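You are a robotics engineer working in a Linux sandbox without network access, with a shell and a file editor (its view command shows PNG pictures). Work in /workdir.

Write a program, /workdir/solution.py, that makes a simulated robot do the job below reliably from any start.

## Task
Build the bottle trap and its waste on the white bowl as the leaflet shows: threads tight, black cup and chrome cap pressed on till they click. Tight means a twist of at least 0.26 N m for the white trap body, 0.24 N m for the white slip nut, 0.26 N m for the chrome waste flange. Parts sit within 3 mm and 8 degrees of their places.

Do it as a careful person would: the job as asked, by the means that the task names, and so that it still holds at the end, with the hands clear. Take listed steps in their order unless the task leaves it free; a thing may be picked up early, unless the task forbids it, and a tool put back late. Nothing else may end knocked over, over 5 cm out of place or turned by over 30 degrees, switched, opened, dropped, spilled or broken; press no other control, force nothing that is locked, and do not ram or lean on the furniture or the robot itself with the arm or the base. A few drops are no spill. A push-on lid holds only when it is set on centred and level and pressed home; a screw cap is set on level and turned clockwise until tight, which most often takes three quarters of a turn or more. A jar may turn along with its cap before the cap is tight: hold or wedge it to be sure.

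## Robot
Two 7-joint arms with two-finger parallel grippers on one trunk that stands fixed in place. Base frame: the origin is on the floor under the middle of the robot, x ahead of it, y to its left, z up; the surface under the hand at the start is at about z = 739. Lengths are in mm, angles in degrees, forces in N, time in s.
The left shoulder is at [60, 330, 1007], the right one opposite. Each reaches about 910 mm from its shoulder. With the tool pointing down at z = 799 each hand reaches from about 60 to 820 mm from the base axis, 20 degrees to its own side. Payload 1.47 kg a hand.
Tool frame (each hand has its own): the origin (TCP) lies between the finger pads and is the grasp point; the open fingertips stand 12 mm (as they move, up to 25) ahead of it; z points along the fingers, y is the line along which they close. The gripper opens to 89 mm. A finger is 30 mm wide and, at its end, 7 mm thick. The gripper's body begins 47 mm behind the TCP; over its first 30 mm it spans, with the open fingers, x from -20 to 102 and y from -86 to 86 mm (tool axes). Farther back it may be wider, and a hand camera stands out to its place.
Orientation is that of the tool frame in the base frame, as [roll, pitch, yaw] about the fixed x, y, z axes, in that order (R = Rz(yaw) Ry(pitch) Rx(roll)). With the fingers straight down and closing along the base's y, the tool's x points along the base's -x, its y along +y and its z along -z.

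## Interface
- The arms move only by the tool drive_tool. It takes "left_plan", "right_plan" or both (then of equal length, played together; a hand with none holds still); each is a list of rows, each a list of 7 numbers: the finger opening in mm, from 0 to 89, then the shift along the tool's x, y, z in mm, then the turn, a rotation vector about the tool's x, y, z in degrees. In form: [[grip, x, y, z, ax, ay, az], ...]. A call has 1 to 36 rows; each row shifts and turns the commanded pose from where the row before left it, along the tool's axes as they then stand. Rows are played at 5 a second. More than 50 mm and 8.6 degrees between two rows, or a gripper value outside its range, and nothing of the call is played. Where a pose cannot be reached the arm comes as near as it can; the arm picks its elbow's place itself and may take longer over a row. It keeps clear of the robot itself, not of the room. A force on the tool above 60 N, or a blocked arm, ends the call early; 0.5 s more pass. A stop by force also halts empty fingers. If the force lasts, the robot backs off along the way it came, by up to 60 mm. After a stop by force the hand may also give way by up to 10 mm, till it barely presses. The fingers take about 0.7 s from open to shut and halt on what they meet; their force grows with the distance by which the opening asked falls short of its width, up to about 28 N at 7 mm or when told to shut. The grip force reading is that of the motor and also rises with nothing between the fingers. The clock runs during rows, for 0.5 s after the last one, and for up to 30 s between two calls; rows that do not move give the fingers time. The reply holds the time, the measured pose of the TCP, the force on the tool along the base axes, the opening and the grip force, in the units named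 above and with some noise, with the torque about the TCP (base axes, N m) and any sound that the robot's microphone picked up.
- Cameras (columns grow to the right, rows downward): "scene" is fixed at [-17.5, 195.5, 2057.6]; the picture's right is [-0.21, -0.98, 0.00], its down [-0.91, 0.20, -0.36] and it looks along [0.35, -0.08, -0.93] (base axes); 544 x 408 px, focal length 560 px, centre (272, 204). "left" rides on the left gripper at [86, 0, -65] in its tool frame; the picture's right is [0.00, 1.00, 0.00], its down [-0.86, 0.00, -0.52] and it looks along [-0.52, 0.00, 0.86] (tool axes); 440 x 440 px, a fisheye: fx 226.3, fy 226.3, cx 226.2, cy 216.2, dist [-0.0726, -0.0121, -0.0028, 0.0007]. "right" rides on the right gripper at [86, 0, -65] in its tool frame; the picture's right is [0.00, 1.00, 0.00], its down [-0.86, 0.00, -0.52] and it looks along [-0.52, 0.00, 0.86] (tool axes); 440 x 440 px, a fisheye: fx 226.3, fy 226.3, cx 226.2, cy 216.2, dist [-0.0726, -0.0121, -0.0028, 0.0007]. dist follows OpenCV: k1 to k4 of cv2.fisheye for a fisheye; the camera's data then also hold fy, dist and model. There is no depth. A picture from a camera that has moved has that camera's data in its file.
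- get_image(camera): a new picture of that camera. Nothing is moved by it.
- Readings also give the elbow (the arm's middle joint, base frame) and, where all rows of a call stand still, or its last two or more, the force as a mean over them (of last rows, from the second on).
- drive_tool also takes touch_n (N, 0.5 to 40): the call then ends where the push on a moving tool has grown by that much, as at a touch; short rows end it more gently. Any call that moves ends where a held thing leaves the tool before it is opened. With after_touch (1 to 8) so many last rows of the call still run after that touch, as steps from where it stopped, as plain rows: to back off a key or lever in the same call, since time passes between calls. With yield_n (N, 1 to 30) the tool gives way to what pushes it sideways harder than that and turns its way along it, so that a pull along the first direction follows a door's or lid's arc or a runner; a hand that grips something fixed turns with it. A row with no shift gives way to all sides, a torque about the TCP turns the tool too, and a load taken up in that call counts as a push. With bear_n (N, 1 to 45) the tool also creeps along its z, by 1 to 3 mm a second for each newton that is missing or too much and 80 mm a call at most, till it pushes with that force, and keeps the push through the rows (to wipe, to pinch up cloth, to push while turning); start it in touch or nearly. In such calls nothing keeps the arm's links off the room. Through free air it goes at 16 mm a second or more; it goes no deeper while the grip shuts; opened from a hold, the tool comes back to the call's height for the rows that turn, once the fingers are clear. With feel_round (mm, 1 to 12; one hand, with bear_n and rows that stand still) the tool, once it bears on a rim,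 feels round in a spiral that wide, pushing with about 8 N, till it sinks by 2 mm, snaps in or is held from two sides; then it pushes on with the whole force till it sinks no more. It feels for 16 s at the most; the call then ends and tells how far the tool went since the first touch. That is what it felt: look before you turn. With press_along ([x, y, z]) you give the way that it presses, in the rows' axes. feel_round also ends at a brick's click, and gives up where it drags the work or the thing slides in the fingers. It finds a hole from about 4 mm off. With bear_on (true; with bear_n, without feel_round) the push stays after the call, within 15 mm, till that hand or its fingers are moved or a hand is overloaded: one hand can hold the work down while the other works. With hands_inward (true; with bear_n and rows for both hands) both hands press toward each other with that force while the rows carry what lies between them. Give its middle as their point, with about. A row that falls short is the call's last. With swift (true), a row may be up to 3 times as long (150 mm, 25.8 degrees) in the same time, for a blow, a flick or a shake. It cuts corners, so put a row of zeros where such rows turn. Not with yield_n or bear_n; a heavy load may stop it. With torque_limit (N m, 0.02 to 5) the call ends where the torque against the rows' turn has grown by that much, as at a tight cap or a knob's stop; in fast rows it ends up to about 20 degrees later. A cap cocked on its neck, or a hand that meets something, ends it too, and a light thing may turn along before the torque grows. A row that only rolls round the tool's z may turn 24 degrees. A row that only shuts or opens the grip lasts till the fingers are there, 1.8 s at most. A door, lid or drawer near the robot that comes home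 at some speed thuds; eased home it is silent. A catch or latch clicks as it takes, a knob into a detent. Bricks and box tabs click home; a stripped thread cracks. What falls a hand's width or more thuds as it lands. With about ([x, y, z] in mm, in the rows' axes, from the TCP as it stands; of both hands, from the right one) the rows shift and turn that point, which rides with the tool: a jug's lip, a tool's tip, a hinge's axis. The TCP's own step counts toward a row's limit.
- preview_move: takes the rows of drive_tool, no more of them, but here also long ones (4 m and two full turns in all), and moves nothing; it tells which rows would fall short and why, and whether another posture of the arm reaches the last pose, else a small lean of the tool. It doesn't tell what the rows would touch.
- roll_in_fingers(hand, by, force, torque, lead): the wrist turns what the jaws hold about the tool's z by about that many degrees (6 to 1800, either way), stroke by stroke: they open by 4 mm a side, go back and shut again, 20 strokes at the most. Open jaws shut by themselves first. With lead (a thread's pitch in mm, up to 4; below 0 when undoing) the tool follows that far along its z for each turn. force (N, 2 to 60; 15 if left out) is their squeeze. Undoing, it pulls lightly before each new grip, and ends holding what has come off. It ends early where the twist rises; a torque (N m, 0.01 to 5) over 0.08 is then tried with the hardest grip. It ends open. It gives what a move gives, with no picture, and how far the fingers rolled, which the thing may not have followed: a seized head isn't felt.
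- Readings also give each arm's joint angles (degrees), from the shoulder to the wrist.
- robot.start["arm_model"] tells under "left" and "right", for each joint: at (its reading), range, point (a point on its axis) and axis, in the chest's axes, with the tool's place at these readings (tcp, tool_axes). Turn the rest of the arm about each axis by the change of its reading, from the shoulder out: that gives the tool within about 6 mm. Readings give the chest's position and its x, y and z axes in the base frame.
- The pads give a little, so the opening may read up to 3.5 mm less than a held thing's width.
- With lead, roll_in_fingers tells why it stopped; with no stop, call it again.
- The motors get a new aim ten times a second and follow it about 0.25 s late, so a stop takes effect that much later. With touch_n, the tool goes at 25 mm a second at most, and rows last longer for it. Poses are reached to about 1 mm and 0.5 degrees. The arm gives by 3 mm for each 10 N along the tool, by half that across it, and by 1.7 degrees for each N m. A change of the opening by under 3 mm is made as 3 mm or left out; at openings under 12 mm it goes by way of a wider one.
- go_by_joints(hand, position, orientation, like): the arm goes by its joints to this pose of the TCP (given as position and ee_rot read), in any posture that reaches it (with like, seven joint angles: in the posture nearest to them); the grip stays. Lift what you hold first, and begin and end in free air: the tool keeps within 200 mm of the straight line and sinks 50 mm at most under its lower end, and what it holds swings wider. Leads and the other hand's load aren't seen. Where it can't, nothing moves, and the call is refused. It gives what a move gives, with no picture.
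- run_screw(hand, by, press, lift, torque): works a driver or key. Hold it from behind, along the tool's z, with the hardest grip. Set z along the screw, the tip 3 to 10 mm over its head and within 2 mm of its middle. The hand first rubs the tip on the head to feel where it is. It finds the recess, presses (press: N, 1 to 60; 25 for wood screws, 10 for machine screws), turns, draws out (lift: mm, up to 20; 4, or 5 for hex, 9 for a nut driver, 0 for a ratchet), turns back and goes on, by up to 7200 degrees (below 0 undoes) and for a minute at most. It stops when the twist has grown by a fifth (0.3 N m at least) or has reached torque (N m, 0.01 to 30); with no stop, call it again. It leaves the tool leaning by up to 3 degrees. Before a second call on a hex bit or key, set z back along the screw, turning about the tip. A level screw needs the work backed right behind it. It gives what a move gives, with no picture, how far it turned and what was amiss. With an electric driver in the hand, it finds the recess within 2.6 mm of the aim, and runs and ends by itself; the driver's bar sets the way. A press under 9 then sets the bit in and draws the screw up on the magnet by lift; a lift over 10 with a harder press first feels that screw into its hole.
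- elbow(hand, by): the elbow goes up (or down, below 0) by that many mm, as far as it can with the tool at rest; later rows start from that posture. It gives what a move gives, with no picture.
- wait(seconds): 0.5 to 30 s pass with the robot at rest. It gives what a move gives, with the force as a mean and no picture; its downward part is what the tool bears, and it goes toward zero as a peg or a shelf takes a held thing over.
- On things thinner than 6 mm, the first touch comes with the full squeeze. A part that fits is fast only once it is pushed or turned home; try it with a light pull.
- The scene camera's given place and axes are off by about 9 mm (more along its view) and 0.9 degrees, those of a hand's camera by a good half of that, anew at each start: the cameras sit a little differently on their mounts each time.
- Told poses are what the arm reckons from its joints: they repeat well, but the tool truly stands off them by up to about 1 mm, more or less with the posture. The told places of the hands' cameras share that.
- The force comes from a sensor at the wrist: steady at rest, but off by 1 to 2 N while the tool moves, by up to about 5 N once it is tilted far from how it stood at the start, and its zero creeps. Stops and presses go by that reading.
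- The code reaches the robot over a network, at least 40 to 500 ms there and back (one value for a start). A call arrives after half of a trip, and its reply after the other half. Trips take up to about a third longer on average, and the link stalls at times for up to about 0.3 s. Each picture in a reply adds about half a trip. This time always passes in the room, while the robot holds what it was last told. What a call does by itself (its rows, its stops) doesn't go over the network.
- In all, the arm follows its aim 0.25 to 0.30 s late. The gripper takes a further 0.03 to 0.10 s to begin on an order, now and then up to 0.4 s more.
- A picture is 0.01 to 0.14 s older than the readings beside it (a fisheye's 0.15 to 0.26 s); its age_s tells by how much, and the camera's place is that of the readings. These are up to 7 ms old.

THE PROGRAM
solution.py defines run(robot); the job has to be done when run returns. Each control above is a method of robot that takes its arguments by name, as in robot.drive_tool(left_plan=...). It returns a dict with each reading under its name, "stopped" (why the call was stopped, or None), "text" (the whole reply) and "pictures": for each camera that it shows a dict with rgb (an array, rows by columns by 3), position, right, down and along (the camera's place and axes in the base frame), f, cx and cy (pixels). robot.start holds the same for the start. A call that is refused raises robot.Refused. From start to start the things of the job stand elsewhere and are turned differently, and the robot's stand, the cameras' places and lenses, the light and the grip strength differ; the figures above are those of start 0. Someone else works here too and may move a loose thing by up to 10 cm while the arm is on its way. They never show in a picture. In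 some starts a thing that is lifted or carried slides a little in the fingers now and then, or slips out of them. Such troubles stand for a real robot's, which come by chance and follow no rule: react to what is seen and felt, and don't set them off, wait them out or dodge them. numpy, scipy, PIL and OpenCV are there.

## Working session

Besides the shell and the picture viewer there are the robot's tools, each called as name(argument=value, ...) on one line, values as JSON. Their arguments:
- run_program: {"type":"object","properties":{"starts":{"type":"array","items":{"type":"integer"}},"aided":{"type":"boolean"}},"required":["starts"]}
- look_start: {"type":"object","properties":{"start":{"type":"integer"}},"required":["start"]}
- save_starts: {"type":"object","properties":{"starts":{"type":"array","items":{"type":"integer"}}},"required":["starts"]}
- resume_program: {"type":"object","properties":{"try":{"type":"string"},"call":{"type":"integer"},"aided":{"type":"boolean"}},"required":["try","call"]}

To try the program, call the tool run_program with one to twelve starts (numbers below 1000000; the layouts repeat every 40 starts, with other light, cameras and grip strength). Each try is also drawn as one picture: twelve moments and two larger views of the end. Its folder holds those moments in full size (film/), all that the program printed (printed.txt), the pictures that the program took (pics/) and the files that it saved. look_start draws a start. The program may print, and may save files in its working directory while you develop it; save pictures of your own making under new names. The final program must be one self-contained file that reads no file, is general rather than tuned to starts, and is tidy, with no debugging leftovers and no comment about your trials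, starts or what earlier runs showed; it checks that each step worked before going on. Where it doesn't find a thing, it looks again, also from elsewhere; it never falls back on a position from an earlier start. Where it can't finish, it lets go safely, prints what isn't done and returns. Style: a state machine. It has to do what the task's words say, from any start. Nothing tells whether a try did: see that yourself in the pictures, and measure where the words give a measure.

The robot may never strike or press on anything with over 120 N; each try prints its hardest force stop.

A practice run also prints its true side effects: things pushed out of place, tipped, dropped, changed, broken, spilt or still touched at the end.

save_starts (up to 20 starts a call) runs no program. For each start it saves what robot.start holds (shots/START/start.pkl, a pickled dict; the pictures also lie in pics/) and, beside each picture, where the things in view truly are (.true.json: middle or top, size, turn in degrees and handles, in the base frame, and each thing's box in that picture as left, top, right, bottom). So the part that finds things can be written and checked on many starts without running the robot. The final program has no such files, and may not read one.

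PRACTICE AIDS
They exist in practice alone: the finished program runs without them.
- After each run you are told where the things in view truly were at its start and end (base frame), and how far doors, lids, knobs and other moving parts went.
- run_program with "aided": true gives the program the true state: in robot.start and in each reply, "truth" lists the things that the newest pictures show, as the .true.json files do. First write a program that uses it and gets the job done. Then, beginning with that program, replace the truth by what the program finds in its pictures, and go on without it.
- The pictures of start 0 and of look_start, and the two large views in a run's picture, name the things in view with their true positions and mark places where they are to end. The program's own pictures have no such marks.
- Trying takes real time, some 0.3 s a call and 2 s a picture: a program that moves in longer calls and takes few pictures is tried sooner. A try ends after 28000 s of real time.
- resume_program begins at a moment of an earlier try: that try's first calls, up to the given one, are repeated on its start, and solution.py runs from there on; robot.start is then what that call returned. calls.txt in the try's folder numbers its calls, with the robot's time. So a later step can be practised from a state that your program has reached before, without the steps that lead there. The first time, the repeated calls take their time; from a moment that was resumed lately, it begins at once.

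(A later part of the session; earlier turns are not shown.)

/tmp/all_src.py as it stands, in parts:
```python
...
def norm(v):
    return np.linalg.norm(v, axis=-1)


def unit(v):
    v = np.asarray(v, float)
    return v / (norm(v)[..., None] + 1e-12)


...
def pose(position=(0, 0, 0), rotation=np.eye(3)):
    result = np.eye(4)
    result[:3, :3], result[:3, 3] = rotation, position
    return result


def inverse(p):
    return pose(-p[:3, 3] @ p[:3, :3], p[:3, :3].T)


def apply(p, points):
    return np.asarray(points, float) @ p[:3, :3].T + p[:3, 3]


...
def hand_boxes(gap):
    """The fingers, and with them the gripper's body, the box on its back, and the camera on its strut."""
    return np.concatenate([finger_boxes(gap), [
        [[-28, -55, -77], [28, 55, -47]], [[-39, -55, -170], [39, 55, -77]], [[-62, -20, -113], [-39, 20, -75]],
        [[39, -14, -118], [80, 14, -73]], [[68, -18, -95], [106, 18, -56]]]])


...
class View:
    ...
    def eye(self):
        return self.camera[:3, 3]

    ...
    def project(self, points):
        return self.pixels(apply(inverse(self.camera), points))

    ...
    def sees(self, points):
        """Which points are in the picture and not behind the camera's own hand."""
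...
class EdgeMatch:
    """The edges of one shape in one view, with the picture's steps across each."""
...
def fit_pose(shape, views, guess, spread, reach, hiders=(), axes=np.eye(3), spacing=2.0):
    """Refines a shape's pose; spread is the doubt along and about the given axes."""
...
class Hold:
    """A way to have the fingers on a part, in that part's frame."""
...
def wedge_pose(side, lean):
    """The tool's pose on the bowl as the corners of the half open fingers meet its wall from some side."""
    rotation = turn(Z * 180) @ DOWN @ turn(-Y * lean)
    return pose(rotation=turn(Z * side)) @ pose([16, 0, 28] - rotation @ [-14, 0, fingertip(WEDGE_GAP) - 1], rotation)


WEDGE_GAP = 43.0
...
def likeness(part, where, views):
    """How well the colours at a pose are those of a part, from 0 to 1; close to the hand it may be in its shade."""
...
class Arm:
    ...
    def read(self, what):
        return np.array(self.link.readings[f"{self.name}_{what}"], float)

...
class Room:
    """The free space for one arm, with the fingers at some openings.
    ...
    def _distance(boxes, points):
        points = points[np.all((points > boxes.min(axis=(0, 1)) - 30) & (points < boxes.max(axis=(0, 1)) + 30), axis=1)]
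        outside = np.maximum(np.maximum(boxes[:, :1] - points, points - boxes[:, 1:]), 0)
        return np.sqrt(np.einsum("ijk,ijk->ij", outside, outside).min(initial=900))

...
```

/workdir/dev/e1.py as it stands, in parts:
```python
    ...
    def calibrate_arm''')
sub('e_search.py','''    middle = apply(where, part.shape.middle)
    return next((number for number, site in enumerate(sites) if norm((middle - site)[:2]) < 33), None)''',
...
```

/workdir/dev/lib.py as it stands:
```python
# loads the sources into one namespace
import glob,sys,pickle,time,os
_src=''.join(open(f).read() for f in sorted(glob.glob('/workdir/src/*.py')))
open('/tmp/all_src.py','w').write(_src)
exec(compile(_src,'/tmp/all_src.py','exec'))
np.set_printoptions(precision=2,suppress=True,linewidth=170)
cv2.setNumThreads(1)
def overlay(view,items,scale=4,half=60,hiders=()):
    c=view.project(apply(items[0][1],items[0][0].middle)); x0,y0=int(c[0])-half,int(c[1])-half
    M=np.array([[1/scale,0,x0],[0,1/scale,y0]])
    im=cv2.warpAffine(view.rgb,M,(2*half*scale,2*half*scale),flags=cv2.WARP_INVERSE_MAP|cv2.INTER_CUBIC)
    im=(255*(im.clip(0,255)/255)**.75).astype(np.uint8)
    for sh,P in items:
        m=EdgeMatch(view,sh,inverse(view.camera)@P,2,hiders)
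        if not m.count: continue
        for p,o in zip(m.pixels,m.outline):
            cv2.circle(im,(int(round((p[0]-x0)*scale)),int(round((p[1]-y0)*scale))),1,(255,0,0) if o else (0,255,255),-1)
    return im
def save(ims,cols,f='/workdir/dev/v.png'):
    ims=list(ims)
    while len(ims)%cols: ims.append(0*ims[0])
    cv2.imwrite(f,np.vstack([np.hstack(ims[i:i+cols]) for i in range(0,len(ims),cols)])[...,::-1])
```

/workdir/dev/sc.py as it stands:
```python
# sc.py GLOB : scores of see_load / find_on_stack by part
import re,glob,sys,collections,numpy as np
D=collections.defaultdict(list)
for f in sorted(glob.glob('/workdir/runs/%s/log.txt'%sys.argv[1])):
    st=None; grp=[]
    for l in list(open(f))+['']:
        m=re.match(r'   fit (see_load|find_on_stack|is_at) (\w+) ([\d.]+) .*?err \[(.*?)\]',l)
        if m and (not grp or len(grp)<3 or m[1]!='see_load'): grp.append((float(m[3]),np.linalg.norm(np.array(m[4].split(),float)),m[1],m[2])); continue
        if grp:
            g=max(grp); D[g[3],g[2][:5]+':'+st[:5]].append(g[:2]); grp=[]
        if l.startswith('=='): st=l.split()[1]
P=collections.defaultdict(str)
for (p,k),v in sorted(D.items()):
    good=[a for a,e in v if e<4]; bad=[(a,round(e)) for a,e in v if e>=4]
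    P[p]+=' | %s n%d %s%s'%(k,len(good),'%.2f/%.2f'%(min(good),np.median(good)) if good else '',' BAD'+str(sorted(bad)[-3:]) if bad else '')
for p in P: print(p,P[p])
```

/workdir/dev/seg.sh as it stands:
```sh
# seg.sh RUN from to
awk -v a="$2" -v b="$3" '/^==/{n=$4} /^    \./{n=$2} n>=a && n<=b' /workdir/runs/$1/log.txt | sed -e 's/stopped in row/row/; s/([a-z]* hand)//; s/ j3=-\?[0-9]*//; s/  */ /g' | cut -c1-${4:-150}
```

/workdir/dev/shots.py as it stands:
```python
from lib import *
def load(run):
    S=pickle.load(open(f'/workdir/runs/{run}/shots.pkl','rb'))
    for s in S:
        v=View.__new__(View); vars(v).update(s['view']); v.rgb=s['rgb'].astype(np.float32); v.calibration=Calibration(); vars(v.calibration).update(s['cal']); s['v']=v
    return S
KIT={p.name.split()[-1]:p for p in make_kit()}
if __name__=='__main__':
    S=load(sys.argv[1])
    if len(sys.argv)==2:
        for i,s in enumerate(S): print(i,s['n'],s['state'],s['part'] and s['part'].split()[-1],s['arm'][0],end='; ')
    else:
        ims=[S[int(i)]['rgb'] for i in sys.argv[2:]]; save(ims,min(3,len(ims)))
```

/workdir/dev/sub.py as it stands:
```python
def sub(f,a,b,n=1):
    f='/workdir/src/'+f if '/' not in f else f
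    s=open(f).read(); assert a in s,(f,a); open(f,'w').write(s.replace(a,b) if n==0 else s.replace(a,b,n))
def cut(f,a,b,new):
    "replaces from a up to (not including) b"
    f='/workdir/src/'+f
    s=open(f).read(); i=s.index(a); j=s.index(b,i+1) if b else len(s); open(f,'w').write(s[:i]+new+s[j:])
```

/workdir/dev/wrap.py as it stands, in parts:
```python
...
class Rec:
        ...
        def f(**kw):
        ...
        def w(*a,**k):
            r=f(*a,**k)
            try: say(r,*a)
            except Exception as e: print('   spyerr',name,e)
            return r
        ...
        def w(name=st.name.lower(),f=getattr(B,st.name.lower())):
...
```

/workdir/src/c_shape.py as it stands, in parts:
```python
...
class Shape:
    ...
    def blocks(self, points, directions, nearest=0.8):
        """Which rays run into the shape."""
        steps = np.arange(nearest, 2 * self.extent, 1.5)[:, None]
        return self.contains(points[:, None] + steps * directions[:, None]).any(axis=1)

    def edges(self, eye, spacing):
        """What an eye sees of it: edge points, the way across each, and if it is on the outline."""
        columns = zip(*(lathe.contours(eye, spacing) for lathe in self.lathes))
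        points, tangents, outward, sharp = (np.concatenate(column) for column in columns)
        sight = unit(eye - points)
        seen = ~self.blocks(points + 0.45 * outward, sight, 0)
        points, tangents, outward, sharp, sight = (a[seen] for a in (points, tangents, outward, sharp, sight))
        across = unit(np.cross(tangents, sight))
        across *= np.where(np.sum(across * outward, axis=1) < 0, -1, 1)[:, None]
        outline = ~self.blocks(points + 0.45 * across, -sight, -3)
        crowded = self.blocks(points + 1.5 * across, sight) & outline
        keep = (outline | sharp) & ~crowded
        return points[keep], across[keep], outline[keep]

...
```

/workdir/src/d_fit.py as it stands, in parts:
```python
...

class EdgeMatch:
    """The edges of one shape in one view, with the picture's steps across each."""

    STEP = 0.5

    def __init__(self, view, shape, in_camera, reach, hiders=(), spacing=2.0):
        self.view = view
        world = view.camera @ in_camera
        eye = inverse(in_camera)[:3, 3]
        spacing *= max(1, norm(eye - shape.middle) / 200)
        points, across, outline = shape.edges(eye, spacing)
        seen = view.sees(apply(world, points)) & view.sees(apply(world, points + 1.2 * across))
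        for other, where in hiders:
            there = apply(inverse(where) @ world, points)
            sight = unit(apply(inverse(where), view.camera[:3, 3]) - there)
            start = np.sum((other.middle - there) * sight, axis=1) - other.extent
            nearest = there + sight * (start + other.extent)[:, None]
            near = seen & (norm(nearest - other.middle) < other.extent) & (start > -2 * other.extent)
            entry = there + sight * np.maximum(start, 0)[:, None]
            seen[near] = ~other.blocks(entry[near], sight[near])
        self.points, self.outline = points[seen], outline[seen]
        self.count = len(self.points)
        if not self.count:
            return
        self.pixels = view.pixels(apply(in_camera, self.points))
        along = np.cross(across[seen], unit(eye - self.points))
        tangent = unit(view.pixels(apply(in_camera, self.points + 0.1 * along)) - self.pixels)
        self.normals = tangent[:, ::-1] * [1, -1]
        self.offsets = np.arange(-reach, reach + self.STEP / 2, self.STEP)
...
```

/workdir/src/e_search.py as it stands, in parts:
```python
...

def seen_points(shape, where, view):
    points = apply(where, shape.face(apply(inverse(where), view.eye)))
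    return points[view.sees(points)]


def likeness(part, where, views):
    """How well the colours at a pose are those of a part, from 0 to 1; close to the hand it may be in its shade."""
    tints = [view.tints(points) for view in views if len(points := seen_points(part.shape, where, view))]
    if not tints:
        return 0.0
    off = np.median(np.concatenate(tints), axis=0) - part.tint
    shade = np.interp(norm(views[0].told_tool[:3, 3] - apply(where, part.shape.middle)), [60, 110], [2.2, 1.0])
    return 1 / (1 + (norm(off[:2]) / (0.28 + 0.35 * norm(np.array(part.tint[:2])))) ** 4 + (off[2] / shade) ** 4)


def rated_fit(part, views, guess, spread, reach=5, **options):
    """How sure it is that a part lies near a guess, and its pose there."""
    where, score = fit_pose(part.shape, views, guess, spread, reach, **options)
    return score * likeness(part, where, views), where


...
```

```bash
cd /workdir/dev && python3 sc.py '03*'; cat > t21.py <<'E'
from shots import *
ims=[]
for run in ('031_start26','031_start14','031_start21'):
    S=load(run); ss=[s for s in S if s['state'] in('check','inspect') and 'washer' in s['part']][:2]
    P=ss[0]['poses']; w=KIT['washer']; where=pose([*P['grey inlet pipe'][:2,3],ss[0]['level']+w.home])
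    hid=[(KIT[n].shape,P[KIT[n].name]) for n in('bowl','seal','body','pipe')]
    vs=[s['v'] for s in ss]
    W,sc=fit_pose(w.shape,vs,where,(1.5,1.5,3,2,2,0),5,hid); print(run,sc,likeness(w,W,vs))
    for v in vs:
        c=v.project(W[:3,3][None])[0].astype(int); im=cv2.resize(v.rgb[c[1]-40:c[1]+40,c[0]-40:c[0]+40].astype(np.uint8),None,fx=4,fy=4,interpolation=cv2.INTER_CUBIC)
        m=EdgeMatch(v,w.shape,inverse(v.camera)@W,3,hid)
        for p in m.pixels: cv2.circle(im,tuple(((p-c+40.5)*4).astype(int)),1,(255,0,0),-1)
        ims.append(im)
save(ims,3)
E
python3 t21.py
```

```text
body  | find_:check n22 0.70/0.79 | find_:inspe n0  BAD[(0.48, 9)] | is_at:grasp n12 0.72/0.82 | is_at:locat n12 0.79/0.87 BAD[(0.6, 619), (0.66, 581), (0.68, 627)] | see_l:grasp n11 0.71/0.79 BAD[(0.71, 4)] | see_l:set_o n11 0.72/0.79 BAD[(0.79, 4)]
cap  | find_:check n6 0.77/0.81 | is_at:grasp n6 0.84/0.87 | is_at:locat n6 0.78/0.84 | see_l:grasp n6 0.69/0.80 | see_l:set_o n6 0.72/0.80 BAD[(0.68, 4)]
catcher  | find_:check n6 0.54/0.69 | is_at:grasp n6 0.68/0.80 | is_at:locat n7 0.67/0.81 | see_l:grasp n6 0.70/0.84 | see_l:set_o n6 0.74/0.79
cup  | find_:check n7 0.76/0.84 | find_:inspe n1 0.83/0.83 | is_at:grasp n8 0.72/0.81 | is_at:locat n9 0.75/0.85 | see_l:grasp n7 0.82/0.88 | see_l:set_o n7 0.75/0.83
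flange  | find_:check n7 0.75/0.82 | is_at:grasp n7 0.73/0.79 | is_at:locat n7 0.71/0.77 | see_l:grasp n5 0.79/0.80 BAD[(0.74, 5), (0.75, 6)] | see_l:set_o n7 0.71/0.82
gasket  | find_:check n7 0.76/0.89 | is_at:grasp n7 0.70/0.86 BAD[(0.0, 84)] | is_at:locat n9 0.76/0.86 | see_l:grasp n7 0.65/0.86 | see_l:set_o n7 0.53/0.88
nut  | find_:check n14 0.76/0.82 | is_at:grasp n8 0.80/0.88 | is_at:locat n9 0.84/0.88 | see_l:grasp n7 0.82/0.88 | see_l:set_o n7 0.84/0.88
pipe  | find_:check n10 0.78/0.85 BAD[(0.4, 188)] | find_:inspe n2 0.84/0.85 | is_at:grasp n14 0.79/0.83 | is_at:locat n14 0.80/0.85 | see_l:grasp n13 0.73/0.83 BAD[(0.57, 8)] | see_l:set_o n11 0.71/0.83
seal  | find_:check n12 0.82/0.86 | is_at:grasp n12 0.53/0.85 | is_at:locat n12 0.71/0.87 | see_l:grasp n12 0.70/0.85 | see_l:set_o n12 0.60/0.78
washer  | find_:check n7 0.39/0.43 | find_:inspe n11 0.38/0.45 BAD[(0.35, 139), (0.37, 130), (0.41, 125)] | is_at:grasp n11 0.90/0.92 | is_at:locat n11 0.71/0.91 | see_l:grasp n11 0.64/0.92 | see_l:set_o n11 0.72/0.91
031_start26 0.8534405390751771 0.46334304416323757
031_start14 0.9333771992390714 0.4180248943539922
031_start21 0.8810194760998882 0.39062185204016664
```

View /workdir/dev/v.png

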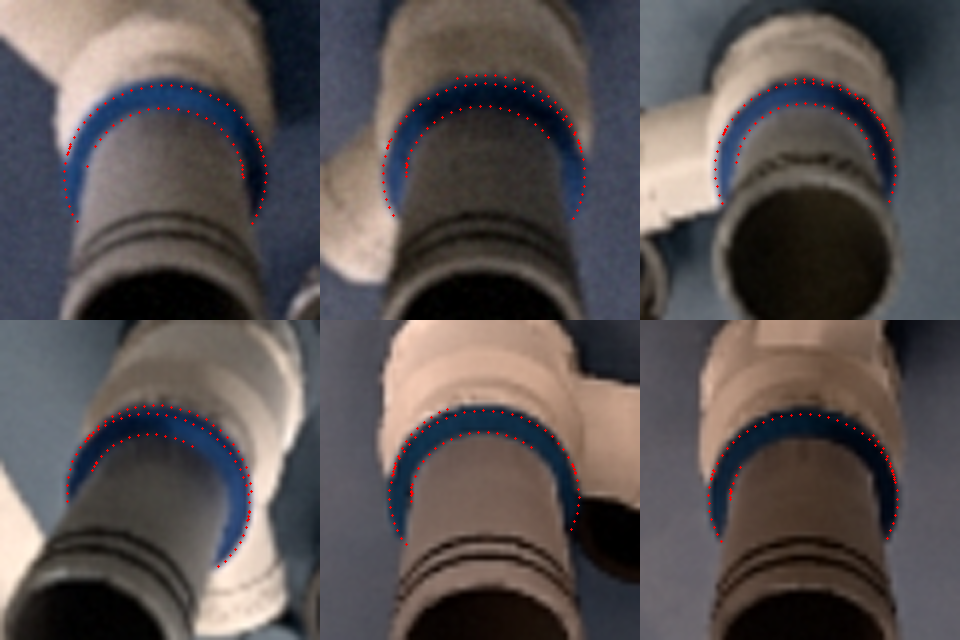

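```bash
cd /workdir/dev && cat > /tmp/e.py <<'E'
from sub import *
sub('c_shape.py','''    def edges(self, eye, spacing):''','''    def hides(self, points, eye):
        """Which points it hides from an eye."""
        sight = unit(eye - points)
        way = np.sum((self.middle - points) * sight, axis=1, keepdims=True)
        hidden = (norm(points + way * sight - self.middle) < self.extent) & (way[:, 0] > -self.extent)
        hidden[hidden] = self.blocks((points + np.maximum(way - self.extent, 0) * sight)[hidden], sight[hidden])
        return hidden

    def edges(self, eye, spacing):''')
cut('d_fit.py','''        seen = view.sees(apply(world, points)) & view.sees''','''        self.points, self.outline''','''        seen = in_sight(view, apply(world, points), hiders) & view.sees(apply(world, points + 1.2 * across))
''')
sub('d_fit.py','''class EdgeMatch:''','''def in_sight(view, points, hiders):
    """Which points a view shows, past some hiders: pairs of a shape and its pose."""
    seen = view.sees(points)
    for shape, where in hiders:
        seen[seen] = ~shape.hides(apply(inverse(where), points[seen]), apply(inverse(where), view.eye))
    return seen


class EdgeMatch:''')
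sub('e_search.py','''def seen_points(shape, where, view):''','''def seen_points(shape, where, view, hiders=()):''')
sub('e_search.py','''    return points[view.sees(points)]''','''    return points[in_sight(view, points, hiders)]''')
sub('e_search.py','''def likeness(part, where, views):''','''def likeness(part, where, views, hiders=()):''')
sub('e_search.py','''seen_points(part.shape, where, view))]''','''seen_points(part.shape, where, view, hiders))]''')
sub('e_search.py','''def rated_fit(part, views, guess, spread, reach=5, **options):''','''def rated_fit(part, views, guess, spread, reach=5, hiders=(), **options):''')
sub('e_search.py','''spread, reach, **options)
    return score * likeness(part, where, views), where''','''spread, reach, hiders, **options)
    return score * likeness(part, where, views, hiders), where''')
E
PYTHONPATH=. python3 /tmp/e.py; cat lib.py | head -20; cat > t22.py <<'E'
# scores of all CHECK views with hiders
from shots import *
import glob,collections
D=collections.defaultdict(list)
for d in sorted(glob.glob('/workdir/runs/'+sys.argv[1])):
    S=load(d.split('/')[-1]); ss=[s for s in S if s['state'] in('check',)]
    for a,b in zip(ss[::2],ss[1::2]):
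        K=list(KIT.values()); p=KIT[a['part'].split()[-1]]; P=a['poses']; st=K[:K.index(p)]
        hid=[(q.shape,P[q.name]) for q in st]; hi=max(st,key=lambda q:q.home+q.shape.height)
        if p.name.endswith('body'): continue
        sc,W=rated_fit(p,[a['v'],b['v']],pose([*P[hi.name][:2,3],a['level']+p.home]),(1.5,1.5,3,2,2,0),5,hid)
        D[p.name].append('%.2f(%.2f)'%(sc,likeness(p,W,[a['v'],b['v']],hid)))
for k,v in D.items(): print(k,*v)
E
OMP_NUM_THREADS=1 python3 t22.py '031*'
```

```text
# loads the sources into one namespace
import glob,sys,pickle,time,os
_src=''.join(open(f).read() for f in sorted(glob.glob('/workdir/src/*.py')))
open('/tmp/all_src.py','w').write(_src)
exec(compile(_src,'/tmp/all_src.py','exec'))
np.set_printoptions(precision=2,suppress=True,linewidth=170)
cv2.setNumThreads(1)
def overlay(view,items,scale=4,half=60,hiders=()):
    c=view.project(apply(items[0][1],items[0][0].middle)); x0,y0=int(c[0])-half,int(c[1])-half
    M=np.array([[1/scale,0,x0],[0,1/scale,y0]])
    im=cv2.warpAffine(view.rgb,M,(2*half*scale,2*half*scale),flags=cv2.WARP_INVERSE_MAP|cv2.INTER_CUBIC)
    im=(255*(im.clip(0,255)/255)**.75).astype(np.uint8)
    for sh,P in items:
        m=EdgeMatch(view,sh,inverse(view.camera)@P,2,hiders)
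        if not m.count: continue
        for p,o in zip(m.pixels,m.outline):
            cv2.circle(im,(int(round((p[0]-x0)*scale)),int(round((p[1]-y0)*scale))),1,(255,0,0) if o else (0,255,255),-1)
    return im
def save(ims,cols,f='/workdir/dev/v.png'):
    ims=list(ims)
green bowl seal 0.86(0.97) 0.91(1.00) 0.86(1.00) 0.90(0.98) 0.81(0.88) 0.87(0.97) 0.82(1.00) 0.84(0.95) 0.88(0.96) 0.90(0.99) 0.88(0.98) 0.80(0.88)
grey inlet pipe 0.87(1.00) 0.88(0.99) 0.87(1.00) 0.78(0.98) 0.84(0.99) 0.82(0.98) 0.86(0.99) 0.40(0.81) 0.86(1.00) 0.83(0.97) 0.86(0.98)
blue cone washer 0.81(0.89) 0.62(0.66) 0.83(0.94) 0.72(0.85) 0.76(0.85) 0.84(0.95) 0.73(0.82)
white slip nut 0.81(1.00) 0.84(1.00) 0.77(1.00) 0.77(1.00) 0.86(1.00) 0.87(1.00) 0.77(1.00) 0.78(0.99) 0.82(1.00) 0.83(0.99) 0.81(1.00) 0.85(1.00) 0.88(0.99) 0.85(0.99)
black waste cup 0.86(0.99) 0.84(1.00) 0.88(1.00) 0.76(1.00) 0.85(0.97) 0.82(1.00) 0.87(0.98)
yellow basin gasket 0.87(0.97) 0.92(1.00) 0.89(0.96) 0.76(0.89) 0.90(1.00) 0.91(0.99) 0.87(1.00)
chrome waste flange 0.85(1.00) 0.82(0.99) 0.82(1.00) 0.76(0.99) 0.83(0.99) 0.79(1.00) 0.82(0.98)
teal hair catcher 0.73(0.96) 0.84(0.99) 0.78(0.95) 0.77(0.99) 0.70(0.86) 0.75(0.90)
chrome waste cap 0.79(1.00) 0.87(1.00) 0.80(1.00) 0.83(1.00) 0.77(1.00) 0.86(1.00)
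```

```bash
cd /workdir && a=$(grep -m1 '== set_on body' runs/031_start20/log.txt | awk '{print $4}'); sh dev/seg.sh 031_start20 $((a+4)) 290 200 | grep -vE 'set_grip|go_round|release' | cut -c1-190
```

```text
 . 200 336s l go<approach J [ 544.9 62.2 1078.9] F [ 1.5 -1.2 -1.6] Tz -0.02 g 41.6 dq2
 . 201 338s l go<approach 10 [544.9 62.2 918.9] F [ 1.6 -0.9 -1.1] Tz -0.05 g 41.6 
 fit see_load body 0.72 moved [-1.1 0.9 0. ] true [566.0, 60.0, 876.0] z76 yaw29 t0 err [-0.3 0.6 -0.7] t0.3 yaw30 bowl yaw-95 t0 body yaw29
 fit see_load body 0.74 moved [-1.3 1.1 0.8] true [566.0, 60.0, 876.0] z76 yaw29 t0 err [-0.7 0.7 0.1] t0.4 yaw30 bowl yaw-95 t0 body yaw29
 fit see_load body 0.74 moved [-1.3 1.1 0.8] true [566.0, 60.0, 876.0] z76 yaw29 t0 err [-0.7 0.7 0.1] t0.4 yaw30 bowl yaw-95 t0 body yaw29
 support 0.79 [-0.3 0.2 -0. ] true [554.0, 53.0, 813.0] z50 yaw-46 t0 err [ 0.1 0.4 -0.1] t0.0 yaw-0
 . 204 341s l set_on<run 2 [546. 62. 907.3] F [ 1.6 -1. -1.1] Tz -0.04 g 41.6 
 . 205 343s l lower<set_on 5 [545.6 61.9 895.7] F [ 0.5 -0.4 2.3] Tz -0.08 g 41.6 
 . 207 346s l back_out<let_go 3 [545.8 61.9 931.2] F [ 1.7 -0.9 -0.5] Tz -0.08 g 61.6 
== screw body 207 346s real 649
 . 208 348s l go<approach 2 [544.5 62.1 991.3] F [ 1.6 -0.9 -0.3] Tz -0.06 g 61.6 
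 . 210 353s l go<approach J [541.6 60. 959.9] F [ 0.4 0. -0.2] Tz 0.02 g 53.6 dq2
 . 211 354s l go<approach 2 [554.3 53.4 945.7] F [ 0.1 0.4 -0.2] Tz 0.02 g 53.6 
 wrench left 0 6.75057003908816 294.7505700390882
 . 212 357s l reach_in<descend 10 [553.9 53.2 898.3] F [0.4 0.2 0.1] Tz 0.01 g 53.6 
 twist 0.01 turned 0
 . 215 364s l bear<turn 5 [554.4 53.2 897.1] F [-0.4 0.4 19.3] Tz 0.02 g 42.0 
 . 216 366s l turn<screw_body 8 [553.8 53. 895.4] F [ 1.8 -1.1 16.6] Tz -0.16 g 42.0 
 . 217 367s l bear<turn 1 [553.8 53. 895.5] F [ 1.6 -0.8 13.8] Tz 0.00 g 42.0 
 . 218 369s l turn<run_on 8 [553.6 53.3 895. ] F [ 0.3 0.4 14.8] Tz 0.02 g 42.0 
 twist 0.01 turned 58
 . 223 379s l bear<turn 4 [554.3 53. 898.4] F [ 0. 0.6 18.4] Tz 0.02 g 42.0 
 . 224 387s l turn<run_on 36 [553.6 52.8 895.3] F [ 0.3 0.8 19. ] Tz 0.02 g 42.0 
 twist -0.01 turned 346
 . 229 396s l bear<turn 4 [554.2 53. 896.3] F [ 0.1 0.8 18.7] Tz 0.01 g 41.6 
 . 230 404s l turn<run_on 36 [553.7 52.7 892.7] F [ 0.5 0. 18. ] Tz 0.03 g 41.6 
 twist -0.00 turned 634
 . 235 416s l bear<turn 4 [554.1 53.2 894.5] F [ 0.4 0.3 19.4] Tz 0.01 g 41.2 
 . 236 424s l turn<run_on 36 [553.4 52.8 892.4] F [-0.3 0.8 22.3] Tz 0.03 g 41.2 
 twist 0.00 turned 922
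 . 241 433s l bear<turn 4 [554.2 53.6 891.7] F [ 0.3 0.2 17.1] Tz 0.03 g 41.6 
 . 242 438s l turn<run_on 18 [554.3 53.2 890.2] F [ 0.9 0.1 17.5] Tz 0.02 g 41.6 
 . 243 444s l turn<run_on 36 [554. 53.1 889.7] F [0.5 0. 0.1] Tz 0.01 g 41.6 row 28 : the torque grew by the amount asked
 . 244 446s l turn<screw_body 6 [554.2 53.6 890.4] F [-0.1 -0.5 -0.2] Tz 0.01 g 41.6 
 . 248 452s l reach_in<descend 5 [554.1 53.4 866.1] F [ 0. 0. -0.1] Tz 0.02 g 66.0 
 twist 0.01 turned 1167
 . 250 457s l bear<turn 10 [551.1 53.9 848.8] F [ 3.5 -3.6 19.9] Tz 0.16 g 52.4 
 . 251 458s l turn<nip 1 [550.8 54. 848.3] F [ 4.4 -3.6 17.9] Tz 0.24 g 52.4 
 twist 0.23 turned 1170
 . 252 459s l turn<nip 1 [550.9 54.2 848.1] F [ 5. -4. 17.8] Tz 0.28 g 52.4 
 twist 0.27 turned 1172
 . 253 460s l turn<nip 1 [550.8 54.5 848.1] F [ 4.5 -3.7 17.2] Tz 0.23 g 52.4 
 twist 0.22 turned 1173
 . 254 461s l turn<nip 1 [550.8 54.6 848. ] F [ 5.2 -4. 17. ] Tz 0.34 g 52.4 
 twist 0.33 turned 1174
 . 255 462s l turn<nip 1 [550.9 54.6 847.9] F [ 5.6 -4.4 16.6] Tz 0.24 g 52.4 
 twist 0.23 turned 1176
 . 256 463s l turn<nip 1 [550.9 54.7 847.8] F [ 5.3 -4. 16.7] Tz 0.28 g 52.4 
 twist 0.27 turned 1178
 . 257 464s l turn<nip 1 [551. 54.7 847.7] F [ 5.6 -4.4 16.6] Tz 0.24 g 52.4 
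 twist 0.23 turned 1179
 . 258 465s l turn<nip 1 [550.9 55. 847.6] F [ 5.2 -4. 16.8] Tz 0.25 g 52.4 
 twist 0.23 turned 1180
 . 259 466s l turn<nip 1 [551. 55. 847.5] F [ 5.8 -4.3 16.5] Tz 0.22 g 52.4 
 twist 0.20 turned 1182
 . 260 467s l turn<nip 1 [550.9 55.2 847.4] F [ 5.3 -4.1 16.6] Tz 0.21 g 52.4 
 twist 0.19 turned 1184
 . 261 468s l turn<nip 1 [551. 55.2 847.4] F [ 5.4 -4.3 16.5] Tz 0.20 g 52.4 
 twist 0.18 turned 1185
 . 262 469s l turn<nip 1 [550.9 55.4 847.2] F [ 4.4 -4. 15.8] Tz 0.20 g 52.4 
 twist 0.18 turned 1186
 . 263 470s l turn<nip 1 [550.9 55.5 847.2] F [ 4.1 -3.8 15.9] Tz 0.21 g 52.4 
 twist 0.19 turned 1188
 . 264 471s l turn<nip 1 [550.9 55.5 847.2] F [ 4.1 -3.7 16. ] Tz 0.23 g 52.4 
 twist 0.21 turned 1190
 . 265 472s l turn<nip 1 [550.9 55.6 847.2] F [ 4.2 -3.5 15.7] Tz 0.24 g 52.4 
 twist 0.22 turned 1191
 . 266 473s l turn<nip 1 [550.9 55.7 847.1] F [ 4.5 -3.2 15.5] Tz 0.21 g 52.4 
 twist 0.19 turned 1192
 . 267 474s l turn<nip 1 [550.9 55.7 847.1] F [ 5.3 -2.5 15.5] Tz 0.19 g 52.4 
 twist 0.17 turned 1194
 . 268 475s l turn<nip 1 [551. 55.7 847.1] F [ 4.6 -3.3 15.7] Tz 0.18 g 52.4 
 twist 0.16 turned 1196
 . 269 476s l turn<nip 1 [551.2 55.6 847. ] F [ 4.2 -3.4 15.6] Tz 0.26 g 52.4 
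 twist 0.24 turned 1197
 . 270 477s l turn<nip 1 [551.2 55.6 847. ] F [ 4.9 -2.8 15.8] Tz 0.20 g 52.4 
 twist 0.18 turned 1198
 . 271 478s l turn<nip 1 [551.3 55.8 847. ] F [ 4.3 -3.4 16.1] Tz 0.23 g 52.4 
 twist 0.21 turned 1200
 . 272 478s l turn<nip 1 [551.3 55.8 847. ] F [ 5. -2.7 16.1] Tz 0.23 g 52.4 
 twist 0.21 turned 1202
 . 273 480s l turn<nip 1 [551.6 55.7 846.8] F [ 5.4 -2.6 16.2] Tz 0.23 g 52.4 
 twist 0.20 turned 1203
 . 274 481s l turn<nip 1 [551.6 55.8 846.8] F [ 5.1 -2.2 16.2] Tz 0.25 g 52.4 
 twist 0.22 turned 1204
 . 275 482s l turn<nip 1 [551.6 55.9 846.8] F [ 5.3 -2.2 16.1] Tz 0.21 g 52.4 
 twist 0.18 turned 1206
 . 276 482s l turn<nip 1 [551.6 55.9 846.8] F [ 5.3 -2.2 15.8] Tz 0.23 g 52.4 
 twist 0.20 turned 1208
SCREW: the white trap body doesn't get tight
== recover body 278 486s real 1194
 . 279 488s l back_out<recover 6 [554.3 53.6 945.7] F [-0.1 -0.1 -0.6] Tz 0.02 g 65.6 
== inspect body 279 488s real 1197
 . 280 490s l go<look_at J [553.6 53. 942.1] F [ 0. -0.2 -0.3] Tz 0.01 g 65.6 dq0
 . 283 494s l go<look_at J [553.7 53.2 942. ] F [ 0. -0.2 -0.6] Tz 0.01 g 65.6 dq0
 outlet 0.48 yaw 313 true [570.0, 34.0, 845.0] z38 yaw-45 t8 bowl yaw-134 t8 body yaw-45
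== choose body 285 496s real 1207
== survey body 285 496s real 1207
 . 287 501s l go<look_down J [386.9 106.4 908.3] F [ 0.6 -0.3 -0.7] Tz 0.05 g 0.0 dq5
 . 290 505s l go<look_down J [530. 138.9 913.8] F [ 0.5 -0.3 -0.5] Tz 0.02 g 0.0 dq4
```

```bash
cd /workdir && sh dev/seg.sh 031_start20 277 278 | head -3; cat > dev/nip.py <<'E'
import re,glob,sys
import numpy as np
for f in sorted(glob.glob('/workdir/runs/'+sys.argv[1]+'/log.txt')):
    L=open(f).read().split('\n'); cur=None; out=[]
    for l in L+['== x x']:
        if l.startswith('=='):
            if cur and cur['F']: out.append('%s%s F%.0f>%.0f dz%.0f T%.2f n%d @%s'%(cur['p'],cur['w'],cur['F'][0],cur['F'][-1],cur['z'][-1]-cur['z0'],max(cur['T']),len(cur['F']),cur['turned']))
            w=l.split(); cur=dict(p=w[2],F=[],T=[0],z=[],w='') if w[1]=='screw' and (len(sys.argv)<3 or w[2] in sys.argv) else None
        elif cur:
            m=re.search(r' (\S+) \S+ \[([^\]]*)\] F \[([^\]]*)\]',l)
            if m:
                p=np.array(m[2].split(),float); F=np.array(m[3].split(),float)
                if 'descend' in m[1]: cur['z0']=p[2]
                if m[1]=='turn<nip': cur['F'].append(F[2]); cur['z'].append(p[2])
                if m[1].startswith('screw_body') and np.hypot(*F[:2])>8: cur['w']=' W%.0f'%np.hypot(*F[:2])
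            if l.startswith('   twist') and cur['F']: cur['T'].append(float(l.split()[1])); cur['turned']=l.split()[3]
    if out: print(f.split('/')[-2].replace('_start','.')[1:],' | '.join(out))
E
python3 dev/nip.py '02[2-8]*' body;  python3 dev/nip.py '031*'
```

```text
 . 277 485s l bear<release 9 [553.9 53.4 866.6] F [ 0.1 -0.3 -0.3] Tz 0.02 g 52.4 
 . 278 486s l set_grip<release 1 [553.9 53.4 866.6] F [ 0.3 -0.2 -0.4] Tz 0.01 g 65.6 
SCREW: the white trap body doesn't get tight
22.0 body F40>40 dz-4 T0.29 n30 @1199
22.1 body F42>42 dz-3 T0.47 n5 @1146
22.13 body F43>43 dz-3 T0.42 n3 @1132
22.17 body F40>41 dz-3 T0.46 n4 @1133
22.22 body F41>41 dz-3 T0.44 n5 @1132
31.10 body W24 F22>20 dz-4 T0.42 n3 @1173 | nut F5>7 dz-7 T0.56 n5 @1128 | flange F5>5 dz-6 T0.50 n4 @1126
31.14 body W16 F25>26 dz0 T0.49 n3 @1173 | nut F5>5 dz-7 T0.42 n3 @1118 | flange F5>5 dz-6 T0.48 n2 @1123
31.19 body W14 F23>24 dz-0 T0.64 n2 @1171
31.20 body F18>16 dz-19 T0.33 n26 @1208
31.21 body W21 F17>17 dz-4 T0.45 n4 @1173
31.25 body W26 F1>24 dz-0 T0.69 n3 @1174 | nut F5>5 dz-7 T0.59 n5 @1121 | flange F4>4 dz-6 T0.46 n3 @1126
31.26 body W15 F23>23 dz0 T0.59 n2 @1172 | nut F5>5 dz-7 T0.50 n4 @1119 | flange F4>4 dz-6 T0.40 n3 @1125
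31.27 body F30>27 dz-12 T0.39 n12 @1187 | nut F5>6 dz-7 T0.47 n4 @1118 | flange F5>5 dz-5 T0.56 n2 @1123
31.28 body W18 F23>23 dz-0 T0.42 n4 @1174
31.30 body W19 F22>23 dz0 T0.47 n3 @1173 | nut F6>5 dz-7 T0.46 n4 @1119 | flange F4>4 dz-4 T0.48 n2 @1124
31.35 body W18 F22>17 dz-6 T0.47 n12 @1189
31.38 body W20 F24>24 dz0 T0.44 n3 @1173 | nut F5>4 dz-7 T0.57 n5 @1121 | flange F3>3 dz-6 T0.53 n5 @1132Traceback (most recent call last):
  File "/workdir/dev/nip.py", line 7, in <module>
    if cur and cur['F']: out.append('%s%s F%.0f>%.0f dz%.0f T%.2f n%d @%s'%(cur['p'],cur['w'],cur['F'][0],cur['F'][-1],cur['z'][-1]-cur['z0'],max(cur['T']),len(cur['F']),cur['turned']))
                                                                                                                                                                          ~~~^^^^^^^^^^
KeyError: 'turned'
```

```bash
cd /workdir/dev && grep -h -A12 '== screw body' ../runs/031*/log.txt | grep wrench | cut -c1-40; cat > t23.py <<'E'
from lib import *
def pts(boxes):
    sh=np.mgrid[0:1:9j,0:1:9j,0:1:12j].reshape(3,-1).T
    return np.concatenate([lo+sh*(hi-lo) for lo,hi in boxes])
H=pts(hand_boxes(WEDGE_GAP))
for h in (42,30,19.5):
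  for wl in (0,10,20):
    row=[]
    for lean in (38,42,48,55):
        r=[]
        for az in (22,12,0,-20):
            tool=pose(Z*44.3)@Hold(h,52.5,66).tool(az,wl)
            r.append(min(Room._distance(hand_boxes(52.5),apply(inverse(tool)@wedge_pose(0,lean),H)),99))
        row.append('%d:%s'%(lean,np.round(r).astype(int)))
    print(h,wl,*row)
print(wedge_pose(0,42)); print(Hold(42,52.5,66).tool(0,10))
E
python3 t23.py
```

```text
   wrench left 0 5.758005014417392 293.7
   wrench right 0 -293.90440921700804 -5
   wrench left 0 3.741677976377673 291.7
   wrench left 0 6.75057003908816 294.75
   wrench left 0 2.3798797388938056 290.
   wrench left 0 0.2725494545184972 288.
   wrench right 0 -296.72620147005955 -8
   wrench left 0 2.630013565188648 290.6
   wrench right 0 -298.2984571926084 -10
   wrench right 0 -294.1118784955551 -6.
   wrench left 10 74.3040838095205 234.3
   wrench left 0 3.130769901084193 291.1
42 0 38:[ 9 14 19 10] 42:[16 21 24 17] 48:[26 30 30 27] 55:[30 30 30 30]
42 10 38:[ 2  6 10  3] 42:[ 9 13 13 10] 48:[19 20 21 20] 55:[30 30 30 30]
42 20 38:[0 0 0 0] 42:[0 4 6 1] 48:[7 7 8 7] 55:[18 18 19 18]
30 0 38:[5 7 7 6] 42:[12 12 14 12] 48:[22 26 28 23] 55:[27 30 30 28]
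30 10 38:[0 0 0 0] 42:[1 1 2 1] 48:[ 9  9 10  9] 55:[24 25 26 25]
30 20 38:[0 0 0 0] 42:[0 0 0 0] 48:[0 0 0 0] 55:[8 8 9 8]
19.5 0 38:[0 0 0 0] 42:[5 5 7 5] 48:[16 18 20 16] 55:[20 24 29 21]
19.5 10 38:[0 0 0 0] 42:[0 0 0 0] 48:[1 1 3 2] 55:[17 16 18 17]
19.5 20 38:[0 0 0 0] 42:[0 0 0 0] 48:[0 0 0 0] 55:[0 0 1 1]
[[ 0.74 -0.   -0.67 41.36]
 [-0.   -1.    0.   -0.  ]
 [-0.67  0.   -0.74 35.24]
 [ 0.    0.    0.    1.  ]]
[[-0.98  0.   -0.17  2.61]
 [ 0.    1.    0.   -0.  ]
 [ 0.17  0.   -0.98 65.85]
 [ 0.    0.    0.    1.  ]]
```

```bash
cd /workdir/dev && grep -h -E 'pressed (cap|cup)' ../runs/0[23]*/log.txt | sort | awk '{printf "%s:%s/%s ",$2,$3,$5}'; echo; for s in 26 14; do a=$(grep -m1 '== press cap' ../runs/031_start$s/log.txt | awk '{print $4}'); sh seg.sh 031_start$s $((a+1)) $((a+22)) | grep -E 'press_home|PRESS|pressed'; done;  a=$(grep -m1 '== press cup' ../runs/031_start30/log.txt | awk '{print $4}'); sh seg.sh 031_start30 $((a+1)) $((a+16)) | grep -E 'press_home|PRESS|pressed'
```

```text
cap:-0.7/1 cap:-1.0/1 cap:-1.1/1 cap:-1.1/1 cap:-1.1/1 cap:-1.2/1 cap:-1.2/1 cap:-1.3/1 cap:-1.5/1 cup:-0.7/1 cup:-0.8/1 cup:-2.1/1 cup:0.0/1 cup:0.1/1 cup:0.2/1 cup:0.3/1 cup:0.3/1 cup:0.3/1 cup:0.5/1 cup:0.7/1 
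 . 677 1189s r press_home<press 1 [ 608.1 -46.3 1046.6] F [-0.8 1. 0.2] Tz 0.03 g 0.0 
 . 678 1192s r press_home<press 11 [ 608.7 -46.3 1022.1] F [-0.6 1. 0.7] Tz 0.03 g 0.0 row 11 : TOUCH
 . 679 1193s r bear<press_home 4 [ 607.2 -46.6 1021.5] F [-0.1 1.6 15.2] Tz 0.03 g 0.0 
 . 680 1195s r bear<press_home 3 [ 607.3 -46.3 1021.4] F [-0.2 1. 24.3] Tz 0.03 g 0.0 
 . 681 1196s r bear<press_home 2 [ 607.1 -46.6 1021.2] F [ 0.3 2.1 31.9] Tz 0.03 g 0.0 
 . 682 1197s r bear<press_home 2 [ 607.1 -46.6 1021.1] F [ 0.6 1.7 39. ] Tz 0.03 g 0.0 
 . 683 1198s r bear<press_home 1 [ 607.3 -46.4 1020.4] F [ 0.4 1.6 42.7] Tz 0.02 g 0.0 heard: snap
 . 684 1200s r bear<press_home 10 [ 607.4 -47.3 1020.8] F [-0.5 1.7 2. ] Tz 0.02 g 0.0 
 . 685 1202s r back_out<press_home 3 [ 607. -47.3 1050.7] F [-0.6 1.2 0. ] Tz 0.03 g 0.0 
 pressed cap -0.7 clicks 1
 . 683 1236s r press_home<press 1 [ 609.4 -13.4 1061.8] F [0. 0.3 0.5] Tz -0.02 g 0.0 
 . 684 1239s r press_home<press 11 [ 609.5 -13.7 1036.6] F [0.1 0. 0.6] Tz -0.02 g 0.0 row 10 : TOUCH
 . 685 1240s r bear<press_home 4 [ 609.3 -13.7 1036.2] F [-0.3 0.4 14.9] Tz -0.03 g 0.0 
 . 686 1242s r bear<press_home 3 [ 609. -13.5 1036.1] F [-0.6 0.1 24.1] Tz -0.02 g 0.0 
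 . 687 1243s r bear<press_home 2 [ 609.1 -13.6 1035.8] F [-0.6 -0.1 33. ] Tz -0.03 g 0.0 
 . 688 1244s r bear<press_home 2 [ 608.9 -13.6 1034.8] F [-0.3 0.3 38.7] Tz -0.02 g 0.0 heard: snap
 . 689 1247s r bear<press_home 9 [ 609.8 -14. 1035.4] F [-0.4 0.4 2.5] Tz -0.01 g 0.0 
 . 690 1248s r back_out<press_home 3 [ 609.4 -13.9 1065.3] F [ 0. 0.5 -0.2] Tz -0.02 g 0.0 
 pressed cap -1.1 clicks 1
 . 595 1206s l press_home<press 1 [ 564.5 -39.3 1015.4] F [0.3 1. 0.8] Tz 0.00 g 39.1 
 . 596 1210s l press_home<press 11 [564.9 -39.5 990.8] F [-0.2 0.7 1.8] Tz -0.01 g 39.1 row 11 : TOUCH
 . 597 1212s l bear<press_home 4 [563.2 -40.7 991. ] F [ 0.4 -0.6 17. ] Tz 0.02 g 35.6 
 . 598 1214s l bear<press_home 2 [563.7 -40.7 990.7] F [-0.5 -0.1 25.3] Tz 0.00 g 36.9 
 . 599 1215s l bear<press_home 2 [563.5 -40.3 990.5] F [ 0.5 -0.9 32.5] Tz 0.01 g 37.5 
 . 600 1217s l bear<press_home 2 [563.3 -40.1 987.5] F [ 0.3 -1.1 36.2] Tz 0.01 g 45.9 
 . 601 1220s l bear<press_home 9 [563.7 -40.2 990.2] F [-0.7 0.4 5. ] Tz -0.01 g 36.0 
 . 602 1221s l back_out<press_home 3 [ 563.9 -39.9 1015.1] F [-0.1 1.1 1.4] Tz -0.01 g 38.4 row 3 : the held thing left the tool
 . 603 1222s l back_out<press_home 1 [ 564.6 -40.2 1019.6] F [0.3 0.6 0.8] Tz 0.00 g 38.4 
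 pressed cup -2.1 clicks 1
PRESS: the black waste cup stands -2.1 mm off its place
```

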